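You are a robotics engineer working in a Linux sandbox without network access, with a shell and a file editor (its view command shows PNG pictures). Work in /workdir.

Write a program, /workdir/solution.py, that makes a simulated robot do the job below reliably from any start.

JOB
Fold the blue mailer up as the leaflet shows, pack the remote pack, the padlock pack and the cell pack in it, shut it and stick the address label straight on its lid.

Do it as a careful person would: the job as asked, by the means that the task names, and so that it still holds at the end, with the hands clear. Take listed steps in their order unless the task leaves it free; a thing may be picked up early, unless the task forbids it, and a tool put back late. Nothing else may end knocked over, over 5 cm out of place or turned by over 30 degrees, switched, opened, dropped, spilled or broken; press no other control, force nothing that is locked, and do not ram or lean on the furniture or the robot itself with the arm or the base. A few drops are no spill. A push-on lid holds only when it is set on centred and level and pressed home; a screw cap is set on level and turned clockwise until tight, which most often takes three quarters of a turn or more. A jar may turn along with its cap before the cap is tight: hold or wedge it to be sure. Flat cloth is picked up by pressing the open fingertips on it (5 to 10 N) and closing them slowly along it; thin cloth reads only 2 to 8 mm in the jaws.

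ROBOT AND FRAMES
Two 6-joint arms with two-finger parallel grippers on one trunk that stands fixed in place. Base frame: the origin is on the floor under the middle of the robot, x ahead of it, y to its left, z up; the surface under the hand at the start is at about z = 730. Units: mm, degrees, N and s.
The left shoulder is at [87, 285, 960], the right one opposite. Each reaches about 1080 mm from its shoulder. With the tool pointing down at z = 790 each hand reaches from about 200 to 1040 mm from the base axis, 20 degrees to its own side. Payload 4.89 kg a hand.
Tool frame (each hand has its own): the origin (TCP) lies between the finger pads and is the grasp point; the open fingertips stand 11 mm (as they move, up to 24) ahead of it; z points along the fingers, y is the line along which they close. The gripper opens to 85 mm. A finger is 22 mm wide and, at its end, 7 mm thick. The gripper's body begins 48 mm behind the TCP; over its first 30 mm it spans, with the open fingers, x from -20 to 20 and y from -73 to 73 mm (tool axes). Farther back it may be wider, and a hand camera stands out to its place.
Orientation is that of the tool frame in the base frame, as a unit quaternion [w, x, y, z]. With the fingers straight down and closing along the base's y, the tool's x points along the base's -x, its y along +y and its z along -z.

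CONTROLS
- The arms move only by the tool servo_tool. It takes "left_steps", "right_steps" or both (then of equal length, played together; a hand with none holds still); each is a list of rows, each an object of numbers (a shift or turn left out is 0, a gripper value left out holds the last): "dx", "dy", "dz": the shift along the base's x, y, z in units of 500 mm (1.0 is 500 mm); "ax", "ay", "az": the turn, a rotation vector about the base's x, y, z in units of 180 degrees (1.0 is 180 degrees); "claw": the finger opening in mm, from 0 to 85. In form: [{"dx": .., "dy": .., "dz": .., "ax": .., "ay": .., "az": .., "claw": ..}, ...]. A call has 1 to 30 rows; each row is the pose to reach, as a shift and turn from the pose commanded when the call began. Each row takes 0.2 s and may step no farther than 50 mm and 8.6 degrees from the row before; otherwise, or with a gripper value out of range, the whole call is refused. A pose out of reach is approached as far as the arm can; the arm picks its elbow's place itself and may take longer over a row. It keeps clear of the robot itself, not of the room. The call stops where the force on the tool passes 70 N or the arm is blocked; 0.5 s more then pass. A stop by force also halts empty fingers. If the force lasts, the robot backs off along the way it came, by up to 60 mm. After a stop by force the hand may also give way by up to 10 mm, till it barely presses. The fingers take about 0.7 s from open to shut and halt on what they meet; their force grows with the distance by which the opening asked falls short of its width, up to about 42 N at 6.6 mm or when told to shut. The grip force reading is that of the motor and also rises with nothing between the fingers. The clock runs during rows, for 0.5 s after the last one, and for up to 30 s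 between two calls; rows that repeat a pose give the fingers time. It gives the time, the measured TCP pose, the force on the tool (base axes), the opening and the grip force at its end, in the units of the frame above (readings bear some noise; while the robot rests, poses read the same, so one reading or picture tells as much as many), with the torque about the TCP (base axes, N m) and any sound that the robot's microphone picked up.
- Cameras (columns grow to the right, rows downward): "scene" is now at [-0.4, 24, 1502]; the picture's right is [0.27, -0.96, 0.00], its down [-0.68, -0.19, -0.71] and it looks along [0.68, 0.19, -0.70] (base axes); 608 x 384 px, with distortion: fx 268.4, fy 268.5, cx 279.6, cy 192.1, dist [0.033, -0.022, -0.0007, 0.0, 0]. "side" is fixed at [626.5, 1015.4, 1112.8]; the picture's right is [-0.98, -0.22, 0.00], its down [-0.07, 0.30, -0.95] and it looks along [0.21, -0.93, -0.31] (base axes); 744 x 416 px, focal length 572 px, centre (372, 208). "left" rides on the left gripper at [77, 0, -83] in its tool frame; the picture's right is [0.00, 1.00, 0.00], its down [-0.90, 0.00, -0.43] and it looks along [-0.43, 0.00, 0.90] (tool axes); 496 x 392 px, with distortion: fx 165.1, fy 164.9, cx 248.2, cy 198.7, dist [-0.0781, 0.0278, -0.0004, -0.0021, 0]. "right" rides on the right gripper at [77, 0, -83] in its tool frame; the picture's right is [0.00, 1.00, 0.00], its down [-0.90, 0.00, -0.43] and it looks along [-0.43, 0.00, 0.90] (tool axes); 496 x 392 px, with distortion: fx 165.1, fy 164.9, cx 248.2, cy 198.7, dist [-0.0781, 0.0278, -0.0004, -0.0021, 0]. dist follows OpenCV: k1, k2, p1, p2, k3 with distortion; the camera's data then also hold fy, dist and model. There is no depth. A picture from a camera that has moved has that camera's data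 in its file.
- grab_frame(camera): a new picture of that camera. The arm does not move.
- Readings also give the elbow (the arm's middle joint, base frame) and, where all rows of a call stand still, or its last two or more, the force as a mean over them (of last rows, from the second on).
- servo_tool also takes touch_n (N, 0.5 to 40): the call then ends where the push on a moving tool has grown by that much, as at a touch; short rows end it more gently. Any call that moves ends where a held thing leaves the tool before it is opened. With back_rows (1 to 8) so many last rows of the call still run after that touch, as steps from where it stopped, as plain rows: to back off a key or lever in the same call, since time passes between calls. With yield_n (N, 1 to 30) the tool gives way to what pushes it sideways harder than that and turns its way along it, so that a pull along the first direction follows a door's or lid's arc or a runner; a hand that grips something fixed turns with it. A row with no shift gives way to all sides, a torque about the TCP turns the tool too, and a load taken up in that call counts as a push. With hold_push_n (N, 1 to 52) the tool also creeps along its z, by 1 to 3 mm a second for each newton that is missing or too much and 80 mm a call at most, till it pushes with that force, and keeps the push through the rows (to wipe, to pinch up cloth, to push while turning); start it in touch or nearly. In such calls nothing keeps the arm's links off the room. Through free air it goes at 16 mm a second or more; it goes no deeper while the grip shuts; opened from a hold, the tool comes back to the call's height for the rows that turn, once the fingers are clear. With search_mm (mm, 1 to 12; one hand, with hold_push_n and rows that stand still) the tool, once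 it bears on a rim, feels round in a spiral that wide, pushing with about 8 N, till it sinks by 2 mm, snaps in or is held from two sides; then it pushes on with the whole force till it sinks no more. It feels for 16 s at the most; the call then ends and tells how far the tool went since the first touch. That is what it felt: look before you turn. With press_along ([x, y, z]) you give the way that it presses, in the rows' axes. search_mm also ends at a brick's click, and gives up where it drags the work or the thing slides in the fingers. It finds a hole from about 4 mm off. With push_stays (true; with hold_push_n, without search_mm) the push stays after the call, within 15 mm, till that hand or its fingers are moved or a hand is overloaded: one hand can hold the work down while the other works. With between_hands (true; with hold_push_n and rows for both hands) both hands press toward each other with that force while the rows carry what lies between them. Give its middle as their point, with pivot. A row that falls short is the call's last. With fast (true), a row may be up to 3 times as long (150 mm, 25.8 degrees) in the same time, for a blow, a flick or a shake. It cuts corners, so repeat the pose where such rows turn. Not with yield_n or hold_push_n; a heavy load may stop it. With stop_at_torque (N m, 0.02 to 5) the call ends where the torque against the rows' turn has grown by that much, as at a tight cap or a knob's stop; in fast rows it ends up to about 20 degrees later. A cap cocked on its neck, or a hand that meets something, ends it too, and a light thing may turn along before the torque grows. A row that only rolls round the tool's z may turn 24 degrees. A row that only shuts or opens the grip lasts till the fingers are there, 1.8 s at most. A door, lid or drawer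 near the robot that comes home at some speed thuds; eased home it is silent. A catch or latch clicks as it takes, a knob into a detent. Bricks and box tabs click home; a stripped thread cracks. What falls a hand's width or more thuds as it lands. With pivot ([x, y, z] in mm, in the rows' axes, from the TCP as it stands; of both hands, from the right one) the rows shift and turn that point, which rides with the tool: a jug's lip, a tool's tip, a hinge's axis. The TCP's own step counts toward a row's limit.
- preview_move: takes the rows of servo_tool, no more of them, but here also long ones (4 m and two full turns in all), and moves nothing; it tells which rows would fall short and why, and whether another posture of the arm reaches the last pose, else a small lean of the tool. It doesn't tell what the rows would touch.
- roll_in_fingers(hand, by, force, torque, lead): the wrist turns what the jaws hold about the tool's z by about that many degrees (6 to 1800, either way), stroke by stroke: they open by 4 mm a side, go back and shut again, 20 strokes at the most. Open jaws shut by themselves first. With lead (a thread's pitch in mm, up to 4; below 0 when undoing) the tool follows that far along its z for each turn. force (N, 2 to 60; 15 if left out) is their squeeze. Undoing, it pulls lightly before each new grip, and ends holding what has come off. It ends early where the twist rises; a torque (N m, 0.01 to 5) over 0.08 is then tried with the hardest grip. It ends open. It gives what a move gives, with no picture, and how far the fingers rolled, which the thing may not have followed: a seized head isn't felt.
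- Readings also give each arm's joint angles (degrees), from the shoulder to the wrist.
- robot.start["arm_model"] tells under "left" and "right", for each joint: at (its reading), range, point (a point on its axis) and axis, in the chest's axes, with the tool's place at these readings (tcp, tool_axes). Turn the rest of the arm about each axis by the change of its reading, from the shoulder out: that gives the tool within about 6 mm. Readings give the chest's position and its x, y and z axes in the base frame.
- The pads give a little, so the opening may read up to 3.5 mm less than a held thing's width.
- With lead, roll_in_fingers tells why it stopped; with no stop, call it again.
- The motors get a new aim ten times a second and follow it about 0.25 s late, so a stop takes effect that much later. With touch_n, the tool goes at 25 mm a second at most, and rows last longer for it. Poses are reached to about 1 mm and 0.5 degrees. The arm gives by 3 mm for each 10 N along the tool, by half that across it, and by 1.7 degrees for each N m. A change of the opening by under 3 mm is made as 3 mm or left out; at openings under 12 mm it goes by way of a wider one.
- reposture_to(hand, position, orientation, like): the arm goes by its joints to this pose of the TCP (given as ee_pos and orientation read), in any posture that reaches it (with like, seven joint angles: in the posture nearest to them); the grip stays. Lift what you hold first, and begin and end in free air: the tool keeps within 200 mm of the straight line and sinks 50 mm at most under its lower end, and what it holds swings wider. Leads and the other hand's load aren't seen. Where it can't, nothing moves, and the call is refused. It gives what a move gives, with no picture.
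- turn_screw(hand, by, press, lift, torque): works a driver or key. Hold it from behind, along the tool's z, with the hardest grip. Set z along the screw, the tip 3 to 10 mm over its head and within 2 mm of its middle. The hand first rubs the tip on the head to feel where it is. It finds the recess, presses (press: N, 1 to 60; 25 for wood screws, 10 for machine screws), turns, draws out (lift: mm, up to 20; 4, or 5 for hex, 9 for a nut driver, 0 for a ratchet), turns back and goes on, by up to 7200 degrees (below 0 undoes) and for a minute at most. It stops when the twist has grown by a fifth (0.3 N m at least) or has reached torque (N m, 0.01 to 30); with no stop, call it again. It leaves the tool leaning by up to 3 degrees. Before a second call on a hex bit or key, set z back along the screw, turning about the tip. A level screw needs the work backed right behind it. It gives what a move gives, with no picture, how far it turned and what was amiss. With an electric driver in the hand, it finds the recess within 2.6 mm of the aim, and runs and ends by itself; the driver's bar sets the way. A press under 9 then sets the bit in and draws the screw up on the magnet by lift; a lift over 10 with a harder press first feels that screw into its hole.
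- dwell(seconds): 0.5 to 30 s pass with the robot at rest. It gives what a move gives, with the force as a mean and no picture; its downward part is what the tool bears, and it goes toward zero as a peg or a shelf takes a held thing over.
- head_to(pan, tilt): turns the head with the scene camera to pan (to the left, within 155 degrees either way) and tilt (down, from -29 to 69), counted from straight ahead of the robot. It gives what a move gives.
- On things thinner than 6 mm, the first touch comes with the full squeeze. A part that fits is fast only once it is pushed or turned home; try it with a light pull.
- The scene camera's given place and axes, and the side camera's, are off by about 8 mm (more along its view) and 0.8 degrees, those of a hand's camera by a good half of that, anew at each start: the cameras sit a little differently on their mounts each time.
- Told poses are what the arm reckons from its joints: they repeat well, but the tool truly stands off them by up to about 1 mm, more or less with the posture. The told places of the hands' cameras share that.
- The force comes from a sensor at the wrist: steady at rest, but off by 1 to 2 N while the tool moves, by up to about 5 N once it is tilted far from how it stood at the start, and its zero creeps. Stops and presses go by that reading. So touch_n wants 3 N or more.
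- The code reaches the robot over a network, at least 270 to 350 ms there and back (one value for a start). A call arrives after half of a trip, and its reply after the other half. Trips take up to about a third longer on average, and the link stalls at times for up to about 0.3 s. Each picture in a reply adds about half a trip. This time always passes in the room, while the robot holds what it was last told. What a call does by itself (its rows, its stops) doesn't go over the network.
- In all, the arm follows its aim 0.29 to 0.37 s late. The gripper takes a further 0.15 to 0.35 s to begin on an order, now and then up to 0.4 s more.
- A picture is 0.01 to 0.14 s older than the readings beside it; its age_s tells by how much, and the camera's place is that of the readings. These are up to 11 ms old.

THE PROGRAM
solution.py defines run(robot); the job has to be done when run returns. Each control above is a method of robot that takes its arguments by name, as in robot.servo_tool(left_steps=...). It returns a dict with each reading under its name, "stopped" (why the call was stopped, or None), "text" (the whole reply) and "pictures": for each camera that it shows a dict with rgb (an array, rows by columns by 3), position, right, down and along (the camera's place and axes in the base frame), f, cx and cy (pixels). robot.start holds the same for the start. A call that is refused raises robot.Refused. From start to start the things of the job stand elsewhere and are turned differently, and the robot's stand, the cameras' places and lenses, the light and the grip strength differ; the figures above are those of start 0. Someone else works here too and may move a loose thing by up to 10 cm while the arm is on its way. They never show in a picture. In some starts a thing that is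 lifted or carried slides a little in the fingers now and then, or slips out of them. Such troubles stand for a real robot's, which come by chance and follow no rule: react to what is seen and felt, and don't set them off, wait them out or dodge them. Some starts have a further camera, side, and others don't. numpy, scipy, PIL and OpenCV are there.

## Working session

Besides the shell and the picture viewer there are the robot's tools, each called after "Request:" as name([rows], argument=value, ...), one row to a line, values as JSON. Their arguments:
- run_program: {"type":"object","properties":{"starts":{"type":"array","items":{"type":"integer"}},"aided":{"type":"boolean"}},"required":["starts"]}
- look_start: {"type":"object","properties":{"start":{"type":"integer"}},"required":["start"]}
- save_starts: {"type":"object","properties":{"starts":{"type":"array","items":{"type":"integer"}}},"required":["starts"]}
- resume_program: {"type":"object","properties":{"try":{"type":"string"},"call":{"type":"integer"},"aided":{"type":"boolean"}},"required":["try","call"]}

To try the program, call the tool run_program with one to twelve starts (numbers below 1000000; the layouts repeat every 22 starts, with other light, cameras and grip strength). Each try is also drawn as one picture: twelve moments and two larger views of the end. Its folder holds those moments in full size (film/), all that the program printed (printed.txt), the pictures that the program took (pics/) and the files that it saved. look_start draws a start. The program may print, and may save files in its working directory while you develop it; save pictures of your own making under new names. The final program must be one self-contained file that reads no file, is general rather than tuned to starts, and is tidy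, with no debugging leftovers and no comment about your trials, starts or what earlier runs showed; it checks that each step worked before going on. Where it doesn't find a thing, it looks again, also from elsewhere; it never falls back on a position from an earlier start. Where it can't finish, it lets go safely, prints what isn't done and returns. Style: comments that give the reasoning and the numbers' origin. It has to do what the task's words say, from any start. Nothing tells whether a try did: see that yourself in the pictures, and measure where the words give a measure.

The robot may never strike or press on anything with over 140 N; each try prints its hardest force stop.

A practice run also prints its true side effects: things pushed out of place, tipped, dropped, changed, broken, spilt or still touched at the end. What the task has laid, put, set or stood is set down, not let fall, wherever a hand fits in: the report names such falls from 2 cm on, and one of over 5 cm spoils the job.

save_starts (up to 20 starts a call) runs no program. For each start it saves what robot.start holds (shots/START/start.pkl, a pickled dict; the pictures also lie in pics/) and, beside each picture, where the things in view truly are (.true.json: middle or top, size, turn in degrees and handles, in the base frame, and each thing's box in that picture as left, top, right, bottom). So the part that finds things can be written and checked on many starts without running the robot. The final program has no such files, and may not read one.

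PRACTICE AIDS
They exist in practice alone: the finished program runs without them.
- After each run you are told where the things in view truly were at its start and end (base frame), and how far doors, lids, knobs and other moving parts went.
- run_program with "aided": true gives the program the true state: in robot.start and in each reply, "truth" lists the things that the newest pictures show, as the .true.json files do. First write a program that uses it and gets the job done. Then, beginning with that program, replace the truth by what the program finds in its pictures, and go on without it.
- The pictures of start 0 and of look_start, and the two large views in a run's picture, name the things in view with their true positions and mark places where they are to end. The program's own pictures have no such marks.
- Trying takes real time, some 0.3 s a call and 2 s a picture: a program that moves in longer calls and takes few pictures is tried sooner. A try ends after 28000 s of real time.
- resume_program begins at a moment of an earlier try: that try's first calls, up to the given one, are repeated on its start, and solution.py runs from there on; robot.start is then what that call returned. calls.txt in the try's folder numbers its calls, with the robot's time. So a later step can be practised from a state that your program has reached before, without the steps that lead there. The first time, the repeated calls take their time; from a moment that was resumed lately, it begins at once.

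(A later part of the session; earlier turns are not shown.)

```bash
cd /workdir; cat p/7_label.py p/8_run.py; cat w/dev.py; cat w/build; cat w/fl
```

```text
# ---------------------------------------------------------------- labelling

DEPTH = 8       # how far the label's near edge goes in between the fingers
PITCH = 35      # their slope while they hold it; any flatter and their links would meet the lid
TOP = WALL + BOARD      # the shut lid's upper face


class Sloping:
    """The label in the hand, in a sloping plane through this point; its state counts within that plane."""

    def __init__(self, R, p):
        self.R, self.p = R, p

    def faces(self, state):
        return [(face, self.R @ R, self.p + self.R @ (p - (0, 0, TABLE))) for face, R, p in LABEL.faces(state)]


class Labelling:
    """The leaflet's step 8: the label goes in the middle of the lid, its long side across."""

    def __init__(self, scene):
        self.scene, self.arms = scene, scene.arms
        self.begun = False

    @staticmethod
    def grip(frame, u, z, opening=0):
        return frame.tip((u, 0, z), ry(PITCH - 90) @ ACROSS, opening)

    def find(self):
        """The label's state on its feeder, from a search of the table and a close look."""
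        scene = self.scene
        for place in ((780, 450, 260), (720, 540, 280), (800, 330, 300)):
            view = scene.view_from(LEFT, ROOM.tip(place, ry(-15) @ DOWN, 85))
            state, sure = scene.table.find(LABEL, 'white', [view], FEEDER)
            for _ in range(3 * (sure > .4)):
                view = scene.view_from(LEFT, Frame(state).tip((-30, 0, 64), ry(-20) @ DOWN, 85))
                before, (state, sure) = state, scene.table.locate(LABEL, 'white', [view], state, 100)
                if sure < .5:
                    break
                if apart(state, before) < 20:
                    return state
        raise Trouble('the address label was not found')

    def take(self):
        """Pinch the middle of the long edge that overhangs the feeder, and peel the label off upward."""
        arms, frame, u = self.arms, Frame(self.find()), DEPTH - LABEL.size[0] / 2
        arms.move(LEFT, [self.grip(frame, *p, 30) for p in ((-70, 54), (-55, 16), (-40, 4))])
        arms.move(LEFT, self.grip(frame, u, .5, 30), step=10, wait=1)
        arms.move(LEFT, self.grip(frame, u, .5, 0), wait=4)
        arms.move(LEFT, [self.grip(frame, u, z, 0) for z in (8, 24, 54)], step=6, loaded=True)

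    def hold_over(self, frame, u, z):
        """Hold the label over the lid and measure with the right camera how it sits in the fingers. Returns the
        function that gives the hand's poses, corrected for that."""
        scene, slope = self.scene, frame.R @ ry(PITCH)

        def middle(u, z):
            return frame.p + frame.R @ (u, 0, z) + slope[:, 0] * (LABEL.size[0] / 2 - DEPTH)
        self.arms.move(LEFT, [self.grip(frame, u, z + 30), self.grip(frame, u, z)], step=20, wait=1, loaded=True)
        shape = Sloping(slope, middle(u, z))
        for back in (0, 25):
            view = scene.view_from(RIGHT, scene.frame(RIGHT).tip((55 + back, -10, TOP + 90), rx(-20) @ ACROSS, 85))
            shade = shade_of('white', view, scene.table)
            shade = cv2.morphologyEx(shade, cv2.MORPH_CLOSE, disc(7))       # fills in the print
            seat, share = max((fit(shape, dict(x=0, y=y, yaw=yaw), [view], [shade], dict(x=10, y=15, yaw=15),
                                   reaches=(12, 8, 5, 3, 2, 2), dim=0) for y in (0, -12, 12) for yaw in (0, -15, 15)),
                              key=lambda t: t[1])
            if share > .45:
                break
        else:
            raise Trouble('the label does not show in the left hand')
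        undo = slope @ rz(-seat['yaw']) @ slope.T

        def corrected(u, z, opening=0):
            p, R, _ = self.grip(frame, u, z, opening)
            return middle(u, z) + undo @ (p - middle(u, z) - slope @ (seat['x'], seat['y'], 0)), undo @ R, opening
        return corrected

    def on_lid(self):
        """How the label lies on the lid (u, v, turn), or None if it isn't there."""
        scene = self.scene
        view = scene.look(RIGHT, station=in_front)
        frame = scene.frame()
        state, sure = scene.table.locate(LABEL, 'white', [view], {**frame.state(0, 0), 'z': TOP}, 40)
        return (*frame.local(placed(state)[1])[:2], wrap(state['yaw'] - scene.box['yaw'], 180)) if sure > .5 else None

    def lay(self):
        """Set the label's far edge on the lid, pin it there with the right hand, and draw the left hand's lower
        finger out from under it; the glue clings to that finger."""
        arms, scene = self.arms, self.scene
        arms.move(LEFT, REST[LEFT])
        if self.begun and self.on_lid():
            return
        self.take()
        self.begun = True
        scene.look(RIGHT, station=in_front)
        arms.move(RIGHT, standby(scene.frame(RIGHT)))
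        frame, free = scene.frame(), LABEL.size[0] - DEPTH
        # The fingers' ends when the far edge touches; the lid's middle is 2 mm behind the bottom's.
        u, z = 2 + LABEL.size[0] / 2 - free * cosd(PITCH), TOP + free * sind(PITCH)
        grip = self.hold_over(frame, u, z + 15)

        def pin(v, z):
            return frame.tip((18, v, TOP + z), rx(25) @ ry(10) @ rz(90) @ DOWN, 0, (-11, 0, 0))
        arms.move(RIGHT, pin(-70, 70))
        arms.move(LEFT, grip(u, z + 15), wait=1, loaded=True)
        arms.move(LEFT, grip(u, z), step=5, wait=1, loaded=True)
        # Going lower swings the label down about its far edge, and leaves room for the lower finger to open.
        u, z = u - 3, TOP + 12
        arms.move(LEFT, grip(u, z), step=3, wait=1)
        arms.move(RIGHT, [pin(-10, 25), pin(-10, 6)], wait=2)
        arms.move(RIGHT, pin(-10, 6), wait=5, hold_push_n=4, push_stays=True)
        arms.move(LEFT, grip(u, z, 13), wait=4)
        arms.move(LEFT, [grip(u - back, z, 13) for back in (8, 16, 40)], step=4)
        arms.move(LEFT, [grip(u - 46, z + 50, 13), standby(frame)])
        arms.move(RIGHT, pin(-10, 40))
        if not self.on_lid():
            raise Trouble('the label does not lie on the lid')

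    def press(self):
        """Dab the label down in its middle and toward its corners, with a press that the lid bears."""
        arms, lying = self.arms, self.on_lid()
        if not lying:
            raise Trouble('the label does not lie on the lid')
        frame = Frame(self.scene.frame().state(*lying))
        for u, v in ((0, 0), (10, -32), (-10, -32), (-10, 32), (10, 32)):
            def dab(z):
                return frame.tip((u, v, TOP + z), ry(-5) @ rx(10) @ DOWN, 0)
            arms.move(RIGHT, [dab(20), dab(5)], wait=1)
            arms.move(RIGHT, dab(5), wait=6, hold_push_n=7)
            arms.move(RIGHT, dab(20))
        u, v, turn = self.on_lid() or lying
        print(f'The label lies {np.hypot(u - 2, v):.0f} mm from the middle of the lid, turned by {turn:.0f} degrees.')


# ---------------------------------------------------------------- the job

def plan(scene, folding, packing, labelling):
    return [('find the things', scene.survey),
            ('clear the work place', packing.make_room),
            ('raise the back and front walls', folding.raise_ends),
            ('fold the right side', folding.fold_right),
            ('fold the left side', folding.fold_left),
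            *[(f'pack the {name}', lambda name=name: packing.stow(name)) for name in PACKS],
            ('fold the tuck and the wings', folding.fold_flaps),
            ('shut the lid', folding.shut_lid),
            ('lay the label on the lid', labelling.lay),
            ('press the label down', labelling.press)]


def run(robot):
    scene = Scene(Arms(robot))
    folding = Folding(scene)
    steps = plan(scene, folding, Packing(scene, folding), Labelling(scene))
    for k, (what, step) in enumerate(steps):
        # Each step begins by looking at how things stand, so after a mishap it can simply be begun again.
        for _ in range(3):
            try:
                step()
                break
            except (Trouble, robot.Refused) as trouble:
                print(f'Could not {what}: {trouble}.')
                scene.let_go()
        else:
            print('Not done:', '; '.join(what for what, _ in steps[k:]))
            return
    scene.let_go()
    print('The mailer is folded, packed, shut and labelled.')


# ======== DEV ONLY
import sys as _sys, os as _os, pickle as _pk, traceback as _tb
FINE=()
_SH={'left':'L','right':'R','front':'f','back':'b','ear':'E','wall':'','outer':'O','inner':'I','top':'T','lid':'lid','wing':'W','flap':''}
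def _log(s): open('log.txt','a').write(s.replace('-0,','0,').replace('-0)','0)')+'\n')
def _V(v): return '('+','.join(f'{x:.0f}' for x in v)+')'
def _key(n):
    w=n.split()[2:]; s={'left':LEFT,'right':RIGHT}.get(w[0])
    if s is None: return w[0]
    w=' '.join(w[1:]); return ({'outer wall':'outer','inner wall':'inner','wall top':'strip','lid wing':'wing'}.get(w,w),s)
def _ks(k): return k if isinstance(k,str) else 'LR'[k[1]<0]+''.join(x[0] for x in k[0].split())
class _Spy:
    def __init__(s,robot):
        s.r=robot; s.start=robot.start; s.Refused=robot.Refused; s.n=0; s.T={}; s.A={}; s.upd(robot.start); s.old={}; s.job=None; s.last=robot.start
    def upd(s,r):
        if 'truth' in r: s.fresh={_key(t['name']) for t in r['truth'] if 'now' in t and t['name'].startswith('blue')}
        for t in r.get('truth',[]):
            if 'now' in t:
                if t['name'].startswith('blue'): s.A[_key(t['name'])]=t['now']
            else: s.T[t['name']]=t
    def box(s):
        m=s.T.get('blue mailer')
        return m and dict(x=m['centre'][0],y=m['centre'][1],yaw=wrap(m['yaw']+90))
    def where(s):
        f=_sys._getframe(2); out=[]
        while f:
            if type(f.f_locals.get('self')).__name__ in('Scene','Folding','Packing','Labelling'): out.append(f'{f.f_code.co_name}{f.f_lineno-f.f_code.co_firstlineno}')
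            f=f.f_back
        return out[0] if out else ''
    def __getattr__(s,name):
        def call(**kw):
            r=getattr(s.r,name)(**kw); s.n+=1; s.upd(r)
            if name=='grab_frame': s.pic=s.n
            if name in('grab_frame','preview_move'): return r
            s.last=r; b=s.job and (s.job[0].box); F=Frame(dict(x=b['x'],y=b['y'],yaw=b['yaw'])) if b else ROOM; o=f'#{s.n} {s.where()}'
            for h in NAME:
                w,x,y,z=r[NAME[h]+'_orientation']; W=r[NAME[h]+'_grip_width']; f=vec(*r[NAME[h]+'_contact_force'])
                tip=vec(*r[NAME[h]+'_ee_pos'])+Rotation.from_quat([x,y,z,w]).as_matrix()[:,2]*tip_ahead(np.clip(W,0,85))
                if NAME[h]+'_steps' in kw: o+=f" {'LR'[h<0]}{_V(F.local(tip))}w{W:.0f}"
                if np.linalg.norm(f)>4.5: o+=f" F{'LR'[h<0]}{_V(f@F.R)}"
            if r.get('stopped'): o+=' STOP:'+re.sub(r'stopped |; the commanded.*|\(\w+ hand\)','',r['stopped'])[:70]
            for l in r['text'].split('\n'):
                if any(k in l for k in('sound','heard','short','click','reach')): o+=' |'+l[:150]
            now={_ks(k):v for k,v in s.A.items()}; m=s.T.get('blue mailer')
            if m:
                now['M']=np.r_[F.local(vec(*m['centre'])),wrap(m['yaw']+90-bearing(F.R[:,0])),m['tilt']]
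                for n,k in(('remote pack','rem'),('padlock pack','pad'),('cell pack','cell'),('address label','lab')):
                    t=s.T.get(n)
                    if t: now[k]=np.r_[t['centre'],t['yaw'],t['tilt']]
                if np.max(np.abs(v-s.old.get(k,0*v)))>=(.3 if k in FINE else 2):
                    s.old[k]=v
                    if k in('rem','pad','cell','lab'): v=np.r_[F.local(v[:3]),wrap(v[3]+90-bearing(F.R[:,0]),180),v[4]]
                    o+=f' {k}={v:.{int(k in FINE)}f}' if np.isscalar(v) else f' {k}{_V(v)}'
            if hasattr(type(s.r),'report'): o+=s.r.report()
            _log(o); return r
        return call
_measure=Scene.measure
def _spy_measure(state,view,shade,loose):
    got,share=_measure(state,view,shade,loose); b=SPY.box()
    if getattr(SPY,'seen',0)!=SPY.pic: _pk.dump((state,view.camera,view.mount.copy(),loose,b and {**b,**SPY.A}),open(f'look{SPY.pic:03d}.pk','wb'))
    o=f'  look#{SPY.pic}{"b"*(getattr(SPY,"seen",0)==SPY.pic)} {share:.2f}'; SPY.seen=SPY.pic
    if b:
        o+=f" err({got['x']-b['x']:.1f},{got['y']-b['y']:.1f},{got['yaw']-b['yaw']:.1f})"+''.join(f' {_ks(k)}={got[k]:.0f}/{SPY.A.get(k,-999):.0f}'+'?'*(k not in SPY.fresh) for k in loose)
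        if CHEAT and (share<.4 or apart(got,b)>6): got={**got,**b}; share=.9; o+=' CHEAT'
    else: o+=f" ({got['x']:.1f},{got['y']:.1f},{got['yaw']:.1f})"+''.join(f' {_ks(k)}={got[k]:.0f}' for k in loose)
    _log(o); return got,share
Scene.measure=staticmethod(_spy_measure)
_locate=Table.locate
def _spy_locate(self,block,colour,views,state,radius):
    got,sure=_locate(self,block,colour,views,state,radius)
    if _sys._getframe(1).f_code.co_name!='find' or type(_sys._getframe(1).f_locals['self']).__name__!='Table':
        n='address label' if block is LABEL else next(k for k,v in PACKS.items() if v[0] is block); t=SPY.T.get(n); o=f'  see#{SPY.pic} {n[:3]} {sure:.2f}'
        if t:
            b=dict(x=t['centre'][0],y=t['centre'][1],yaw=wrap(t['yaw']+90,180)); e=(got['x']-b['x'],got['y']-b['y'],wrap(got['yaw']-b['yaw'],180)); o+=' err(%.1f,%.1f,%.1f)'%e
            _pk.dump((n,state,views[0].camera,views[0].mount.copy(),radius,b),open(f'see{SPY.pic:03d}.pk','wb'))
            if CHEAT and (sure<.5 or np.abs(e).max()>5): got={**got,**b}; sure=1; o+=' CHEAT'
        _log(o)
    return got,sure
Table.locate=_spy_locate
_plan=plan
def plan(*job):
    if RESUME:
        D,SPY.n,SPY.T,SPY.A=_pk.load(open(RESUME[0],'rb'))
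        job[0].arms.mounts.update(D.pop()); aim=D.pop(); job[0].arms.aim=aim
        for o,d in zip(job,D):
            if 'table' in d and d['table']: t=Table.__new__(Table); t.__dict__.update(d['table']); t.frame=Frame(t.frame); d['table']=t
            o.__dict__.update(d)
    SPY.job=job; out=[]
    if globals().get('CUSTOM'):
        SPY.n=globals().get('CALL',SPY.n); SPY.upd(SPY.start); job[0].arms.resync(NAME)
        def custom():
            try: CUSTOM(*job)
            except Exception as e: _log('EXC '+repr(e)+' @ '+' < '.join(f'{f.name}:{f.lineno}' for f in _tb.extract_tb(e.__traceback__)[:0:-1][:4]))
            job[0].let_go=lambda:None
        return [('custom',custom)]
    for k,(what,step) in enumerate(_plan(*job)):
        def logged(k=k,what=what,step=step):
            D=[{a:b for a,b in o.__dict__.items() if a not in('scene','arms','folding')} for o in job]
            if D[0]['table']: t=D[0]['table']; D[0]['table']={**t.__dict__,'frame':dict(x=t.frame.p[0],y=t.frame.p[1],yaw=t.yaw)}
            try: _os.path.exists(f'state{k}.pk') or _pk.dump((D+[job[0].arms.aim,job[0].arms.mounts],SPY.n,SPY.T,SPY.A),open(f'state{k}.pk','wb'))
            except Exception as e: _log(f'no state: {e}')
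            _log(f"== {k} {what} after call {SPY.n} t={SPY.last['time_s']:.0f}")
            try: step()
            except Exception as e: _log('EXC '+repr(e)+' @ '+' < '.join(f'{f.name}:{f.lineno}' for f in _tb.extract_tb(e.__traceback__)[:0:-1][:4])); raise
        if (not RESUME or k>=RESUME[1]) and k<=UPTO: out.append((what,logged))
    return out
_run=run
def run(robot):
    global SPY
    SPY=_Spy(robot); _run(SPY); _log(f"== end call {SPY.n} t={SPY.last['time_s']:.0f}")
#!/bin/bash
# w/build -> final ; w/build dev "CHEAT=1;UPTO=99;RESUME=None" -> with logging
cd /workdir; cat p/[0-9]*.py > solution.py
if [ "$1" = dev ]; then cat w/dev.py >> solution.py; echo "CHEAT=0;UPTO=99;RESUME=None" >> solution.py; echo "$2" >> solution.py; fi
python -m pyflakes solution.py 2>/dev/null | head; python -c "import ast;ast.parse(open('solution.py').read())"
#!/bin/bash
sed -E 's/ [LR][IOT]=(89|90|91)//g; s/ [LR][bf]E=(88|89|90|91)//g; s/ [bf]=(89|90|91) / /g; s/ [bf]=(89|90|91) / /g; s/[LR](outer|inner|front)wall~[LR]pad:[0-9]+//g; s/the force on the tool changed.*asked[^M]*/touch /' | cut -c1-220
```

```bash
cd /workdir; w/build dev; nproc; cat w/ts.py | head -60
```

```text
2
import sys,os; sys.path.insert(0,'/workdir/w'); os.chdir('/tmp'); open('log.txt','w')
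from sim import Fake
exec(open('/workdir/solution.py').read())
edge,x0,y0=(float(a) for a in sys.argv[1:4]); steps=sys.argv[4:]
r=Fake(x=edge+78,y=y0,edge=edge); SPY=_Spy(r); arms=Arms(SPY); scene=Scene(arms); fo=Folding(scene); SPY.job=[scene]
scene.home=dict(x=x0,y=y0,yaw=0); scene.box=SPY.box()
POSES=[]
mv=Arms.move
def look(self,hand,*loose):
    self.arms.move(hand,standby(self.frame(hand))); self.box.update(SPY.box()); self.box.update({k:SPY.A[k] for k in loose})
Scene.look=look; Folding.drag_to_edge=lambda s:s.scene.look(LEFT)
st=r.servo_tool
def servo(**kw):
    for h in NAME:
        for row in kw.get(NAME[h]+'_steps',[]):
            p,R,_=arms.aim[h]; POSES.append((h,p+500*vec(row['dx'],row['dy'],row['dz']),Rotation.from_rotvec(np.pi*vec(row['ax'],row['ay'],row['az'])).as_matrix()@R,row['claw']))
    return st(**kw)
r.servo_tool=servo
try:
    arms.move(RIGHT,REST[RIGHT])
    for s in steps:
        try: getattr(fo,s)()
        except Trouble as e: _log('TROUBLE '+str(e))
finally:
    import pickle; pickle.dump(POSES,open('/tmp/poses.pk','wb'))
```

Request:
run_program(starts=[1,2,3,4,5,6,8,10,13,14,15,16], aided=true)

```text
start 1: the program ran to its end; ended at 611 s after 326 calls; force stops 0; side effects: none; picture: runs/036_start1/film.png
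truly, at the start (base frame, mm): blue mailer middle [754.0, 283.0, 731.0], turned -104.0 degrees; remote pack middle [760.0, -53.0, 739.0], turned 91.0 degrees; blue mailer inside top [758.0, 282.0, 733.0], turned -104.0 degrees; padlock pack middle [923.0, 15.0, 738.0], turned -31.0 degrees; cell pack middle [1010.0, 44.0, 738.0], turned 101.0 degrees; address label middle [970.0, 467.0, 806.0], turned -76.0 degrees; blue mailer left front ear middle [701.0, 412.0, 731.0], turned to -0.0 degrees (shut 90.0, open 0.0); green lead middle [777.0, -120.0, 734.0]; blue mailer front wall middle [674.0, 302.0, 731.0], turned to 0.0 degrees (shut 90.0, open 0.0); black lead middle [777.0, -225.0, 734.0]; blue mailer right inner wall middle [709.0, 95.0, 731.0], turned to -0.0 degrees (shut 90.0, open 0.0); blue mailer right front ear middle [648.0, 193.0, 731.0], turned to -0.0 degrees (shut 90.0, open 0.0); blue mailer left outer wall middle [783.0, 405.0, 731.0], turned to -0.0 degrees (shut 90.0, open 0.0); green plug middle [878.0, -94.0, 737.0], turned -90.0 degrees; green plug middle [878.0, -146.0, 737.0], turned -90.0 degrees; blue mailer left wall top middle [791.0, 439.0, 731.0], turned to -0.0 degrees (shut 90.0, open 0.0)
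truly, at the end (base frame, mm): blue mailer middle [746.0, 384.0, 731.0], turned -85.0 degrees; remote pack middle [729.0, 27.0, 739.0], turned 90.0 degrees; blue mailer inside top [750.0, 384.0, 733.0], turned -85.0 degrees; padlock pack middle [666.0, -208.0, 738.0], turned 89.0 degrees; cell pack middle [663.0, -272.0, 738.0], turned 90.0 degrees; address label middle [970.0, 467.0, 806.0], turned -76.0 degrees; blue mailer tuck flap middle [786.0, 387.0, 922.0], turned to 0.1 degrees (shut 90.0, open 0.0); blue mailer left lid wing middle [784.0, 493.0, 844.0], turned to -0.9 degrees (shut 90.0, open 0.0); blue mailer left wall top middle [738.0, 473.0, 794.0], turned to 90.7 degrees (shut 90.0, open 0.0); blue mailer lid middle [793.0, 388.0, 844.0], turned to 4.9 degrees (shut 90.0, open 0.0); blue mailer left front ear middle [708.0, 471.0, 762.0], turned to 89.4 degrees (shut 90.0, open 0.0); blue mailer left inner wall middle [738.0, 470.0, 764.0], turned to 88.6 degrees (shut 90.0, open 0.0); blue mailer left outer wall middle [737.0, 477.0, 763.0], turned to 89.6 degrees (shut 90.0, open 0.0); blue mailer front wall middle [694.0, 379.0, 763.0], turned to 89.4 degrees (shut 90.0, open 0.0); blue mailer left back ear middle [766.0, 476.0, 762.0], turned to 89.4 degrees (shut 90.0, open 0.0); blue mailer right lid wing middle [783.0, 291.0, 843.0], turned to 55.1 degrees (shut 90.0, open 0.0)
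truly, parts that move: blue mailer left front ear turns from 90 (shut) to 0 (open) degrees: -0 at the start, -0 to 172 on the way, 89.4 at the end; blue mailer front wall turns from 90 (shut) to 0 (open) degrees: 0 at the start, 0 to 96.5 on the way, 89.4 at the end; blue mailer right inner wall turns from 90 (shut) to 0 (open) degrees: -0 at the start, -0 to 109.6 on the way, 97.5 at the end; blue mailer right front ear turns from 90 (shut) to 0 (open) degrees: -0 at the start, -0 to 172 on the way, 89.5 at the end; blue mailer left outer wall turns from 90 (shut) to 0 (open) degrees: -0 at the start, -0 to 90.4 on the way, 89.6 at the end; blue mailer left wall top turns from 90 (shut) to 0 (open) degrees: -0 at the start, -0 to 98.9 on the way, 90.7 at the end; blue mailer left inner wall turns from 90 (shut) to 0 (open) degrees: -0 at the start, -0 to 109.1 on the way, 88.6 at the end; blue mailer back wall turns from 90 (shut) to 0 (open) degrees: -0 at the start, -0 to 147.8 on the way, 90 at the end
Could not pack the remote pack: the remote pack caught on the way into the mailer.
Could not pack the remote pack: the mailer does not look as it should.
Could not pack the remote pack: the right hand could not reach a pose.
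Not done: pack the remote pack; pack the padlock pack; pack the cell pack; fold the tuck and the wings; shut the lid; lay the label on the lid; press the label down

start 2: the program ran to its end; ended at 786 s after 396 calls; force stops 0; side effects: order box on the floor; picture: runs/036_start2/film.png
truly, at the start (base frame, mm): blue mailer middle [773.0, 171.0, 731.0], turned -91.0 degrees; remote pack middle [723.0, -89.0, 739.0], turned -84.0 degrees; blue mailer inside top [777.0, 171.0, 733.0], turned -91.0 degrees; padlock pack middle [910.0, -1.0, 738.0], turned 45.0 degrees; cell pack middle [658.0, 10.0, 738.0], turned -90.0 degrees; address label middle [926.0, 446.0, 806.0], turned -72.0 degrees; blue mailer left front ear middle [694.0, 285.0, 731.0], turned to -0.0 degrees (shut 90.0, open 0.0); green lead middle [727.0, -170.0, 734.0]; blue mailer left inner wall middle [777.0, 365.0, 731.0], turned to -0.0 degrees (shut 90.0, open 0.0); blue mailer left wall top middle [776.0, 331.0, 731.0], turned to -0.0 degrees (shut 90.0, open 0.0); blue mailer left outer wall middle [776.0, 296.0, 731.0], turned to -0.0 degrees (shut 90.0, open 0.0); blue mailer right front ear middle [689.0, 60.0, 731.0], turned to -0.0 degrees (shut 90.0, open 0.0); blue mailer front wall middle [690.0, 173.0, 731.0], turned to 0.0 degrees (shut 90.0, open 0.0); black lead middle [726.0, -275.0, 734.0]; blue mailer right inner wall middle [769.0, -23.0, 731.0], turned to -0.0 degrees (shut 90.0, open 0.0); blue mailer right wall top middle [770.0, 11.0, 731.0], turned to -0.0 degrees (shut 90.0, open 0.0)
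truly, at the end (base frame, mm): blue mailer middle [359.0, 229.0, 71.0], turned -121.0 degrees; remote pack middle [486.0, 222.0, 35.0], turned -41.0 degrees; blue mailer inside top [359.0, 229.0, 67.0], turned -121.0 degrees; padlock pack middle [425.0, 149.0, 11.0], turned -116.0 degrees; cell pack middle [440.0, 185.0, 21.0], turned 127.0 degrees; address label middle [926.0, 446.0, 806.0], turned -72.0 degrees; white lead middle [726.0, -380.0, 734.0]; black lead middle [726.0, -275.0, 734.0]; white plug middle [817.0, -406.0, 737.0], turned -90.0 degrees; white plug middle [817.0, -354.0, 737.0], turned -90.0 degrees; black plug middle [818.0, -301.0, 737.0], turned -90.0 degrees; black plug middle [818.0, -249.0, 737.0], turned -90.0 degrees; green lead middle [727.0, -170.0, 734.0]; label feeder middle [984.0, 464.0, 767.0], turned -72.0 degrees; green plug middle [828.0, -196.0, 737.0], turned -90.0 degrees
truly, parts that move: blue mailer left front ear turns from 90 (shut) to 0 (open) degrees: -0 at the start, -0 to 172 on the way, 89.5 at the end; blue mailer left inner wall turns from 90 (shut) to 0 (open) degrees: -0 at the start, -0 to 109.3 on the way, 84.8 at the end; blue mailer left wall top turns from 90 (shut) to 0 (open) degrees: -0 at the start, -0 to 99.2 on the way, 94.8 at the end; blue mailer left outer wall turns from 90 (shut) to 0 (open) degrees: -0 at the start, -0 to 90.4 on the way, 89.6 at the end; blue mailer right front ear turns from 90 (shut) to 0 (open) degrees: -0 at the start, -0 to 172 on the way, 89.5 at the end; blue mailer front wall turns from 90 (shut) to 0 (open) degrees: 0 at the start, 0 to 96 on the way, 90.1 at the end; blue mailer right inner wall turns from 90 (shut) to 0 (open) degrees: -0 at the start, -0 to 109.6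 on the way, 85.1 at the end; blue mailer right wall top turns from 90 (shut) to 0 (open) degrees: -0 at the start, -0 to 98 on the way, 94.2 at the end
solution.py:444: RuntimeWarning: overflow encountered in multiply
  field = cv2.distanceTransform(np.uint8(~mask), cv2.DIST_L2, 3) * self.CELL
Could not shut the lid: the lid panel stands at 2 degrees.
Could not shut the lid: the mailer does not look as it should.
Could not shut the lid: the mailer does not look as it should.
Not done: shut the lid; lay the label on the lid; press the label down

start 3: the program ran to its end; ended at 848 s after 438 calls; force stops 0; side effects: none; picture: runs/036_start3/film.png
truly, at the start (base frame, mm): blue mailer middle [752.0, 160.0, 731.0], turned -103.0 degrees; remote pack middle [691.0, -87.0, 739.0], turned -99.0 degrees; blue mailer inside top [756.0, 160.0, 733.0], turned -103.0 degrees; padlock pack middle [924.0, -86.0, 738.0], turned 93.0 degrees; cell pack middle [839.0, -70.0, 738.0], turned 85.0 degrees; address label middle [914.0, 462.0, 806.0], turned -98.0 degrees; blue mailer left front ear middle [698.0, 288.0, 731.0], turned to -0.0 degrees (shut 90.0, open 0.0); green lead middle [727.0, -170.0, 734.0]; black lead middle [726.0, -275.0, 734.0]; blue mailer left inner wall middle [796.0, 349.0, 731.0], turned to -0.0 degrees (shut 90.0, open 0.0); blue mailer left wall top middle [788.0, 316.0, 731.0], turned to -0.0 degrees (shut 90.0, open 0.0); blue mailer left outer wall middle [780.0, 282.0, 731.0], turned to -0.0 degrees (shut 90.0, open 0.0); blue mailer front wall middle [672.0, 179.0, 731.0], turned to 0.0 degrees (shut 90.0, open 0.0); white lead middle [726.0, -380.0, 734.0]; blue mailer right inner wall middle [709.0, -28.0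, 731.0], turned to -0.0 degrees (shut 90.0, open 0.0); green plug middle [828.0, -196.0, 737.0], turned -90.0 degrees
truly, at the end (base frame, mm): blue mailer middle [689.0, 221.0, 731.0], turned -91.0 degrees; remote pack middle [699.0, 275.0, 742.0], turned -92.0 degrees; blue mailer inside top [693.0, 221.0, 733.0], turned -91.0 degrees; padlock pack middle [697.0, 162.0, 741.0], turned 93.0 degrees; cell pack middle [696.0, 217.0, 741.0], turned 89.0 degrees; address label middle [690.0, 222.0, 794.0], turned -93.0 degrees; blue mailer left wall top middle [691.0, 311.0, 794.0], turned to 92.7 degrees (shut 90.0, open 0.0); blue mailer left front ear middle [662.0, 312.0, 762.0], turned to 89.4 degrees (shut 90.0, open 0.0); blue mailer left outer wall middle [691.0, 315.0, 763.0], turned to 89.6 degrees (shut 90.0, open 0.0); blue mailer left lid wing middle [692.0, 304.0, 769.0], turned to 89.0 degrees (shut 90.0, open 0.0); blue mailer left inner wall middle [691.0, 308.0, 764.0], turned to 86.7 degrees (shut 90.0, open 0.0); blue mailer left back ear middle [719.0, 311.0, 761.0], turned to 89.5 degrees (shut 90.0, open 0.0); white lead middle [726.0, -380.0, 734.0]; blue mailer lid middle [690.0, 221.0, 792.0], turned to 91.5 degrees (shut 90.0, open 0.0); black lead middle [726.0, -275.0, 734.0]; blue mailer front wall middle [637.0, 222.0, 763.0], turned to 89.3 degrees (shut 90.0, open 0.0)
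truly, parts that move: blue mailer left front ear turns from 90 (shut) to 0 (open) degrees: -0 at the start, -0 to 171.6 on the way, 89.4 at the end; blue mailer left inner wall turns from 90 (shut) to 0 (open) degrees: -0 at the start, -0 to 104.2 on the way, 86.7 at the end; blue mailer left wall top turns from 90 (shut) to 0 (open) degrees: -0 at the start, -0 to 99.1 on the way, 92.7 at the end; blue mailer left outer wall turns from 90 (shut) to 0 (open) degrees: -0 at the start, -0 to 90.4 on the way, 89.6 at the end; blue mailer front wall turns from 90 (shut) to 0 (open) degrees: 0 at the start, 0 to 96.4 on the way, 89.3 at the end; blue mailer right inner wall turns from 90 (shut) to 0 (open) degrees: -0 at the start, -0 to 109.5 on the way, 92.6 at the end; blue mailer left back ear turns from 90 (shut) to 0 (open) degrees: 0 at the start, -12.1 to 172 on the way, 89.5 at the end; blue mailer back wall turns from 90 (shut) to 0 (open) degrees: -0 at the start, -0 to 148.5 on the way, 91.1 at the end
solution.py:444: RuntimeWarning: overflow encountered in multiply
  field = cv2.distanceTransform(np.uint8(~mask), cv2.DIST_L2, 3) * self.CELL
The label lies 4 mm from the middle of the lid, turned by -2 degrees.
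The mailer is folded, packed, shut and labelled.

start 4: the program ran to its end; ended at 956 s after 501 calls; force stops 0; side effects: none; picture: runs/036_start4/film.png
truly, at the start (base frame, mm): blue mailer middle [753.0, 316.0, 731.0], turned -85.0 degrees; remote pack middle [691.0, 101.0, 739.0], turned -3.0 degrees; blue mailer inside top [757.0, 316.0, 733.0], turned -85.0 degrees; padlock pack middle [770.0, 15.0, 738.0], turned -48.0 degrees; cell pack middle [1008.0, 184.0, 738.0], turned -40.0 degrees; address label middle [940.0, 577.0, 806.0], turned -113.0 degrees; green lead middle [777.0, -70.0, 734.0]; black lead middle [777.0, -175.0, 734.0]; blue mailer left front ear middle [662.0, 421.0, 731.0], turned to -0.0 degrees (shut 90.0, open 0.0); blue mailer front wall middle [670.0, 309.0, 731.0], turned to 0.0 degrees (shut 90.0, open 0.0); white lead middle [776.0, -280.0, 734.0]; blue mailer right inner wall middle [769.0, 123.0, 731.0], turned to -0.0 degrees (shut 90.0, open 0.0); blue mailer right front ear middle [681.0, 197.0, 731.0], turned to -0.0 degrees (shut 90.0, open 0.0); green plug middle [878.0, -96.0, 737.0], turned -90.0 degrees; green plug middle [878.0, -44.0, 737.0], turned -90.0 degrees; black plug middle [868.0, -149.0, 737.0], turned -90.0 degrees
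truly, at the end (base frame, mm): blue mailer middle [721.0, 232.0, 731.0], turned -90.0 degrees; remote pack middle [726.0, 287.0, 742.0], turned -91.0 degrees; blue mailer inside top [725.0, 232.0, 733.0], turned -90.0 degrees; padlock pack middle [729.0, 174.0, 741.0], turned -86.0 degrees; cell pack middle [727.0, 229.0, 741.0], turned -90.0 degrees; address label middle [724.0, 233.0, 794.0], turned -92.0 degrees; blue mailer left wall top middle [721.0, 323.0, 794.0], turned to 90.9 degrees (shut 90.0, open 0.0); blue mailer left front ear middle [692.0, 323.0, 762.0], turned to 89.4 degrees (shut 90.0, open 0.0); blue mailer left outer wall middle [721.0, 326.0, 763.0], turned to 89.6 degrees (shut 90.0, open 0.0); blue mailer left lid wing middle [723.0, 315.0, 769.0], turned to 89.0 degrees (shut 90.0, open 0.0); blue mailer left inner wall middle [721.0, 319.0, 764.0], turned to 88.5 degrees (shut 90.0, open 0.0); blue mailer left back ear middle [750.0, 323.0, 761.0], turned to 89.5 degrees (shut 90.0, open 0.0); blue mailer lid middle [722.0, 232.0, 792.0], turned to 91.5 degrees (shut 90.0, open 0.0); blue mailer front wall middle [669.0, 233.0, 763.0], turned to 89.3 degrees (shut 90.0, open 0.0); blue mailer tuck flap middle [672.0, 233.0, 762.0], turned to 88.1 degrees (shut 90.0, open 0.0); white lead middle [776.0, -280.0, 734.0]
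truly, parts that move: blue mailer left front ear turns from 90 (shut) to 0 (open) degrees: -0 at the start, -0 to 172 on the way, 89.4 at the end; blue mailer front wall turns from 90 (shut) to 0 (open) degrees: 0 at the start, 0 to 95.5 on the way, 89.3 at the end; blue mailer right inner wall turns from 90 (shut) to 0 (open) degrees: -0 at the start, -0 to 108.6 on the way, 85.7 at the end; blue mailer right front ear turns from 90 (shut) to 0 (open) degrees: -0 at the start, -0 to 172 on the way, 89.4 at the end; blue mailer left outer wall turns from 90 (shut) to 0 (open) degrees: -0 at the start, -0 to 90.4 on the way, 89.6 at the end; blue mailer left wall top turns from 90 (shut) to 0 (open) degrees: -0 at the start, -0 to 99.4 on the way, 90.9 at the end; blue mailer left inner wall turns from 90 (shut) to 0 (open) degrees: -0 at the start, -0 to 109.9 on the way, 88.5 at the end; blue mailer back wall turns from 90 (shut) to 0 (open) degrees: -0 at the start, -0 to 148.6 on the way, 91.2 at the end
Could not clear the work place: the remote pack is not in the right hand.
solution.py:444: RuntimeWarning: overflow encountered in multiply
  field = cv2.distanceTransform(np.uint8(~mask), cv2.DIST_L2, 3) * self.CELL
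Could not shut the lid: the lid panel stands at 78 degrees.
The label lies 2 mm from the middle of the lid, turned by -2 degrees.
The mailer is folded, packed, shut and labelled.

start 5: the program ran to its end; ended at 893 s after 458 calls; force stops 0; side effects: none; picture: runs/036_start5/film.png
truly, at the start (base frame, mm): blue mailer middle [705.0, 253.0, 731.0], turned -81.0 degrees; remote pack middle [650.0, 16.0, 739.0], turned -17.0 degrees; blue mailer inside top [709.0, 254.0, 733.0], turned -81.0 degrees; padlock pack middle [793.0, -25.0, 738.0], turned -109.0 degrees; cell pack middle [881.0, 30.0, 738.0], turned 25.0 degrees; address label middle [896.0, 514.0, 806.0], turned -102.0 degrees; blue mailer left inner wall middle [676.0, 445.0, 731.0], turned to -0.0 degrees (shut 90.0, open 0.0); blue mailer left wall top middle [681.0, 411.0, 731.0], turned to -0.0 degrees (shut 90.0, open 0.0); blue mailer left outer wall middle [686.0, 377.0, 731.0], turned to -0.0 degrees (shut 90.0, open 0.0); blue mailer left front ear middle [608.0, 352.0, 731.0], turned to -0.0 degrees (shut 90.0, open 0.0); blue mailer left back ear middle [769.0, 376.0, 731.0], turned to 0.0 degrees (shut 90.0, open 0.0); green lead middle [727.0, -120.0, 734.0]; black lead middle [727.0, -225.0, 734.0]; blue mailer right front ear middle [641.0, 130.0, 731.0], turned to -0.0 degrees (shut 90.0, open 0.0); blue mailer right inner wall middle [734.0, 61.0, 731.0], turned to -0.0 degrees (shut 90.0, open 0.0); blue mailer left lid wing middle [852.0, 381.0, 731.0], turned to 0.0 degrees (shut 90.0, open 0.0)
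truly, at the end (base frame, mm): blue mailer middle [684.0, 215.0, 731.0], turned -91.0 degrees; remote pack middle [693.0, 270.0, 742.0], turned 89.0 degrees; blue mailer inside top [688.0, 215.0, 733.0], turned -91.0 degrees; padlock pack middle [691.0, 155.0, 741.0], turned -88.0 degrees; cell pack middle [690.0, 209.0, 741.0], turned 89.0 degrees; address label middle [687.0, 217.0, 794.0], turned -91.0 degrees; blue mailer left wall top middle [685.0, 305.0, 794.0], turned to 94.2 degrees (shut 90.0, open 0.0); blue mailer left front ear middle [656.0, 305.0, 762.0], turned to 89.4 degrees (shut 90.0, open 0.0); blue mailer left outer wall middle [685.0, 308.0, 763.0], turned to 89.6 degrees (shut 90.0, open 0.0); blue mailer left lid wing middle [687.0, 297.0, 769.0], turned to 89.0 degrees (shut 90.0, open 0.0); blue mailer left inner wall middle [685.0, 301.0, 763.0], turned to 85.2 degrees (shut 90.0, open 0.0); blue mailer left back ear middle [713.0, 304.0, 761.0], turned to 89.5 degrees (shut 90.0, open 0.0); white lead middle [726.0, -330.0, 734.0]; blue mailer lid middle [684.0, 215.0, 792.0], turned to 91.5 degrees (shut 90.0, open 0.0); blue mailer front wall middle [632.0, 216.0, 763.0], turned to 89.2 degrees (shut 90.0, open 0.0); blue mailer tuck flap middle [635.0, 216.0, 762.0], turned to 88.1 degrees (shut 90.0, open 0.0)
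truly, parts that move: blue mailer left inner wall turns from 90 (shut) to 0 (open) degrees: -0 at the start, -0 to 109.5 on the way, 85.2 at the end; blue mailer left wall top turns from 90 (shut) to 0 (open) degrees: -0 at the start, -0 to 99.3 on the way, 94.2 at the end; blue mailer left outer wall turns from 90 (shut) to 0 (open) degrees: -0 at the start, -0 to 90.4 on the way, 89.6 at the end; blue mailer left front ear turns from 90 (shut) to 0 (open) degrees: -0 at the start, -0 to 172 on the way, 89.4 at the end; blue mailer left back ear turns from 90 (shut) to 0 (open) degrees: 0 at the start, -13.1 to 172 on the way, 89.5 at the end; blue mailer right front ear turns from 90 (shut) to 0 (open) degrees: -0 at the start, -0 to 172 on the way, 89.4 at the end; blue mailer right inner wall turns from 90 (shut) to 0 (open) degrees: -0 at the start, -0 to 109.2 on the way, 85.3 at the end; blue mailer left lid wing turns from 90 (shut) to 0 (open) degrees: 0 at the start, -1.3 to 150.7 on the way, 89 at the end
Could not pack the remote pack: something slipped out of the right hand.
Could not pack the remote pack: the fingers came down on something beside the remote pack.
solution.py:444: RuntimeWarning: overflow encountered in multiply
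  field = cv2.distanceTransform(np.uint8(~mask), cv2.DIST_L2, 3) * self.CELL
The label lies 2 mm from the middle of the lid, turned by 0 degrees.
The mailer is folded, packed, shut and labelled.

start 6: the program ran to its end; ended at 818 s after 402 calls; force stops 0; side effects: none; picture: runs/036_start6/film.png
truly, at the start (base frame, mm): blue mailer middle [719.0, 258.0, 731.0], turned -72.0 degrees; remote pack middle [674.0, -10.0, 739.0], turned 82.0 degrees; blue mailer inside top [722.0, 259.0, 733.0], turned -72.0 degrees; padlock pack middle [832.0, -5.0, 738.0], turned 17.0 degrees; cell pack middle [907.0, 72.0, 738.0], turned -165.0 degrees; address label middle [929.0, 530.0, 806.0], turned -122.0 degrees; blue mailer left front ear middle [606.0, 340.0, 731.0], turned to -0.0 degrees (shut 90.0, open 0.0); blue mailer left inner wall middle [659.0, 443.0, 731.0], turned to -0.0 degrees (shut 90.0, open 0.0); blue mailer left wall top middle [670.0, 410.0, 731.0], turned to -0.0 degrees (shut 90.0, open 0.0); blue mailer left outer wall middle [680.0, 377.0, 731.0], turned to -0.0 degrees (shut 90.0, open 0.0); green lead middle [727.0, -120.0, 734.0]; blue mailer front wall middle [640.0, 233.0, 731.0], turned to 0.0 degrees (shut 90.0, open 0.0); blue mailer right front ear middle [675.0, 126.0, 731.0], turned to -0.0 degrees (shut 90.0, open 0.0); blue mailer left back ear middle [762.0, 390.0, 731.0], turned to 0.0 degrees (shut 90.0, open 0.0); black lead middle [727.0, -225.0, 734.0]; blue mailer right inner wall middle [778.0, 74.0, 731.0], turned to -0.0 degrees (shut 90.0, open 0.0)
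truly, at the end (base frame, mm): blue mailer middle [622.0, 218.0, 731.0], turned -88.0 degrees; remote pack middle [630.0, 274.0, 742.0], turned 91.0 degrees; blue mailer inside top [626.0, 218.0, 733.0], turned -88.0 degrees; padlock pack middle [636.0, 157.0, 741.0], turned 97.0 degrees; cell pack middle [631.0, 213.0, 741.0], turned 92.0 degrees; address label middle [929.0, 530.0, 806.0], turned -122.0 degrees; blue mailer left lid wing middle [617.0, 301.0, 810.0], turned to 88.1 degrees (shut 90.0, open 0.0); blue mailer left wall top middle [620.0, 308.0, 794.0], turned to 94.8 degrees (shut 90.0, open 0.0); blue mailer left outer wall middle [619.0, 311.0, 763.0], turned to 89.6 degrees (shut 90.0, open 0.0); blue mailer left inner wall middle [620.0, 304.0, 763.0], turned to 84.6 degrees (shut 90.0, open 0.0); blue mailer left back ear middle [648.0, 309.0, 761.0], turned to 89.5 degrees (shut 90.0, open 0.0); blue mailer left front ear middle [591.0, 307.0, 761.0], turned to 89.5 degrees (shut 90.0, open 0.0); blue mailer tuck flap middle [577.0, 216.0, 842.0], turned to 81.4 degrees (shut 90.0, open 0.0); blue mailer lid middle [635.0, 218.0, 828.0], turned to 47.3 degrees (shut 90.0, open 0.0); white lead middle [726.0, -330.0, 734.0]; blue mailer back wall middle [673.0, 220.0, 763.0], turned to 91.2 degrees (shut 90.0, open 0.0)
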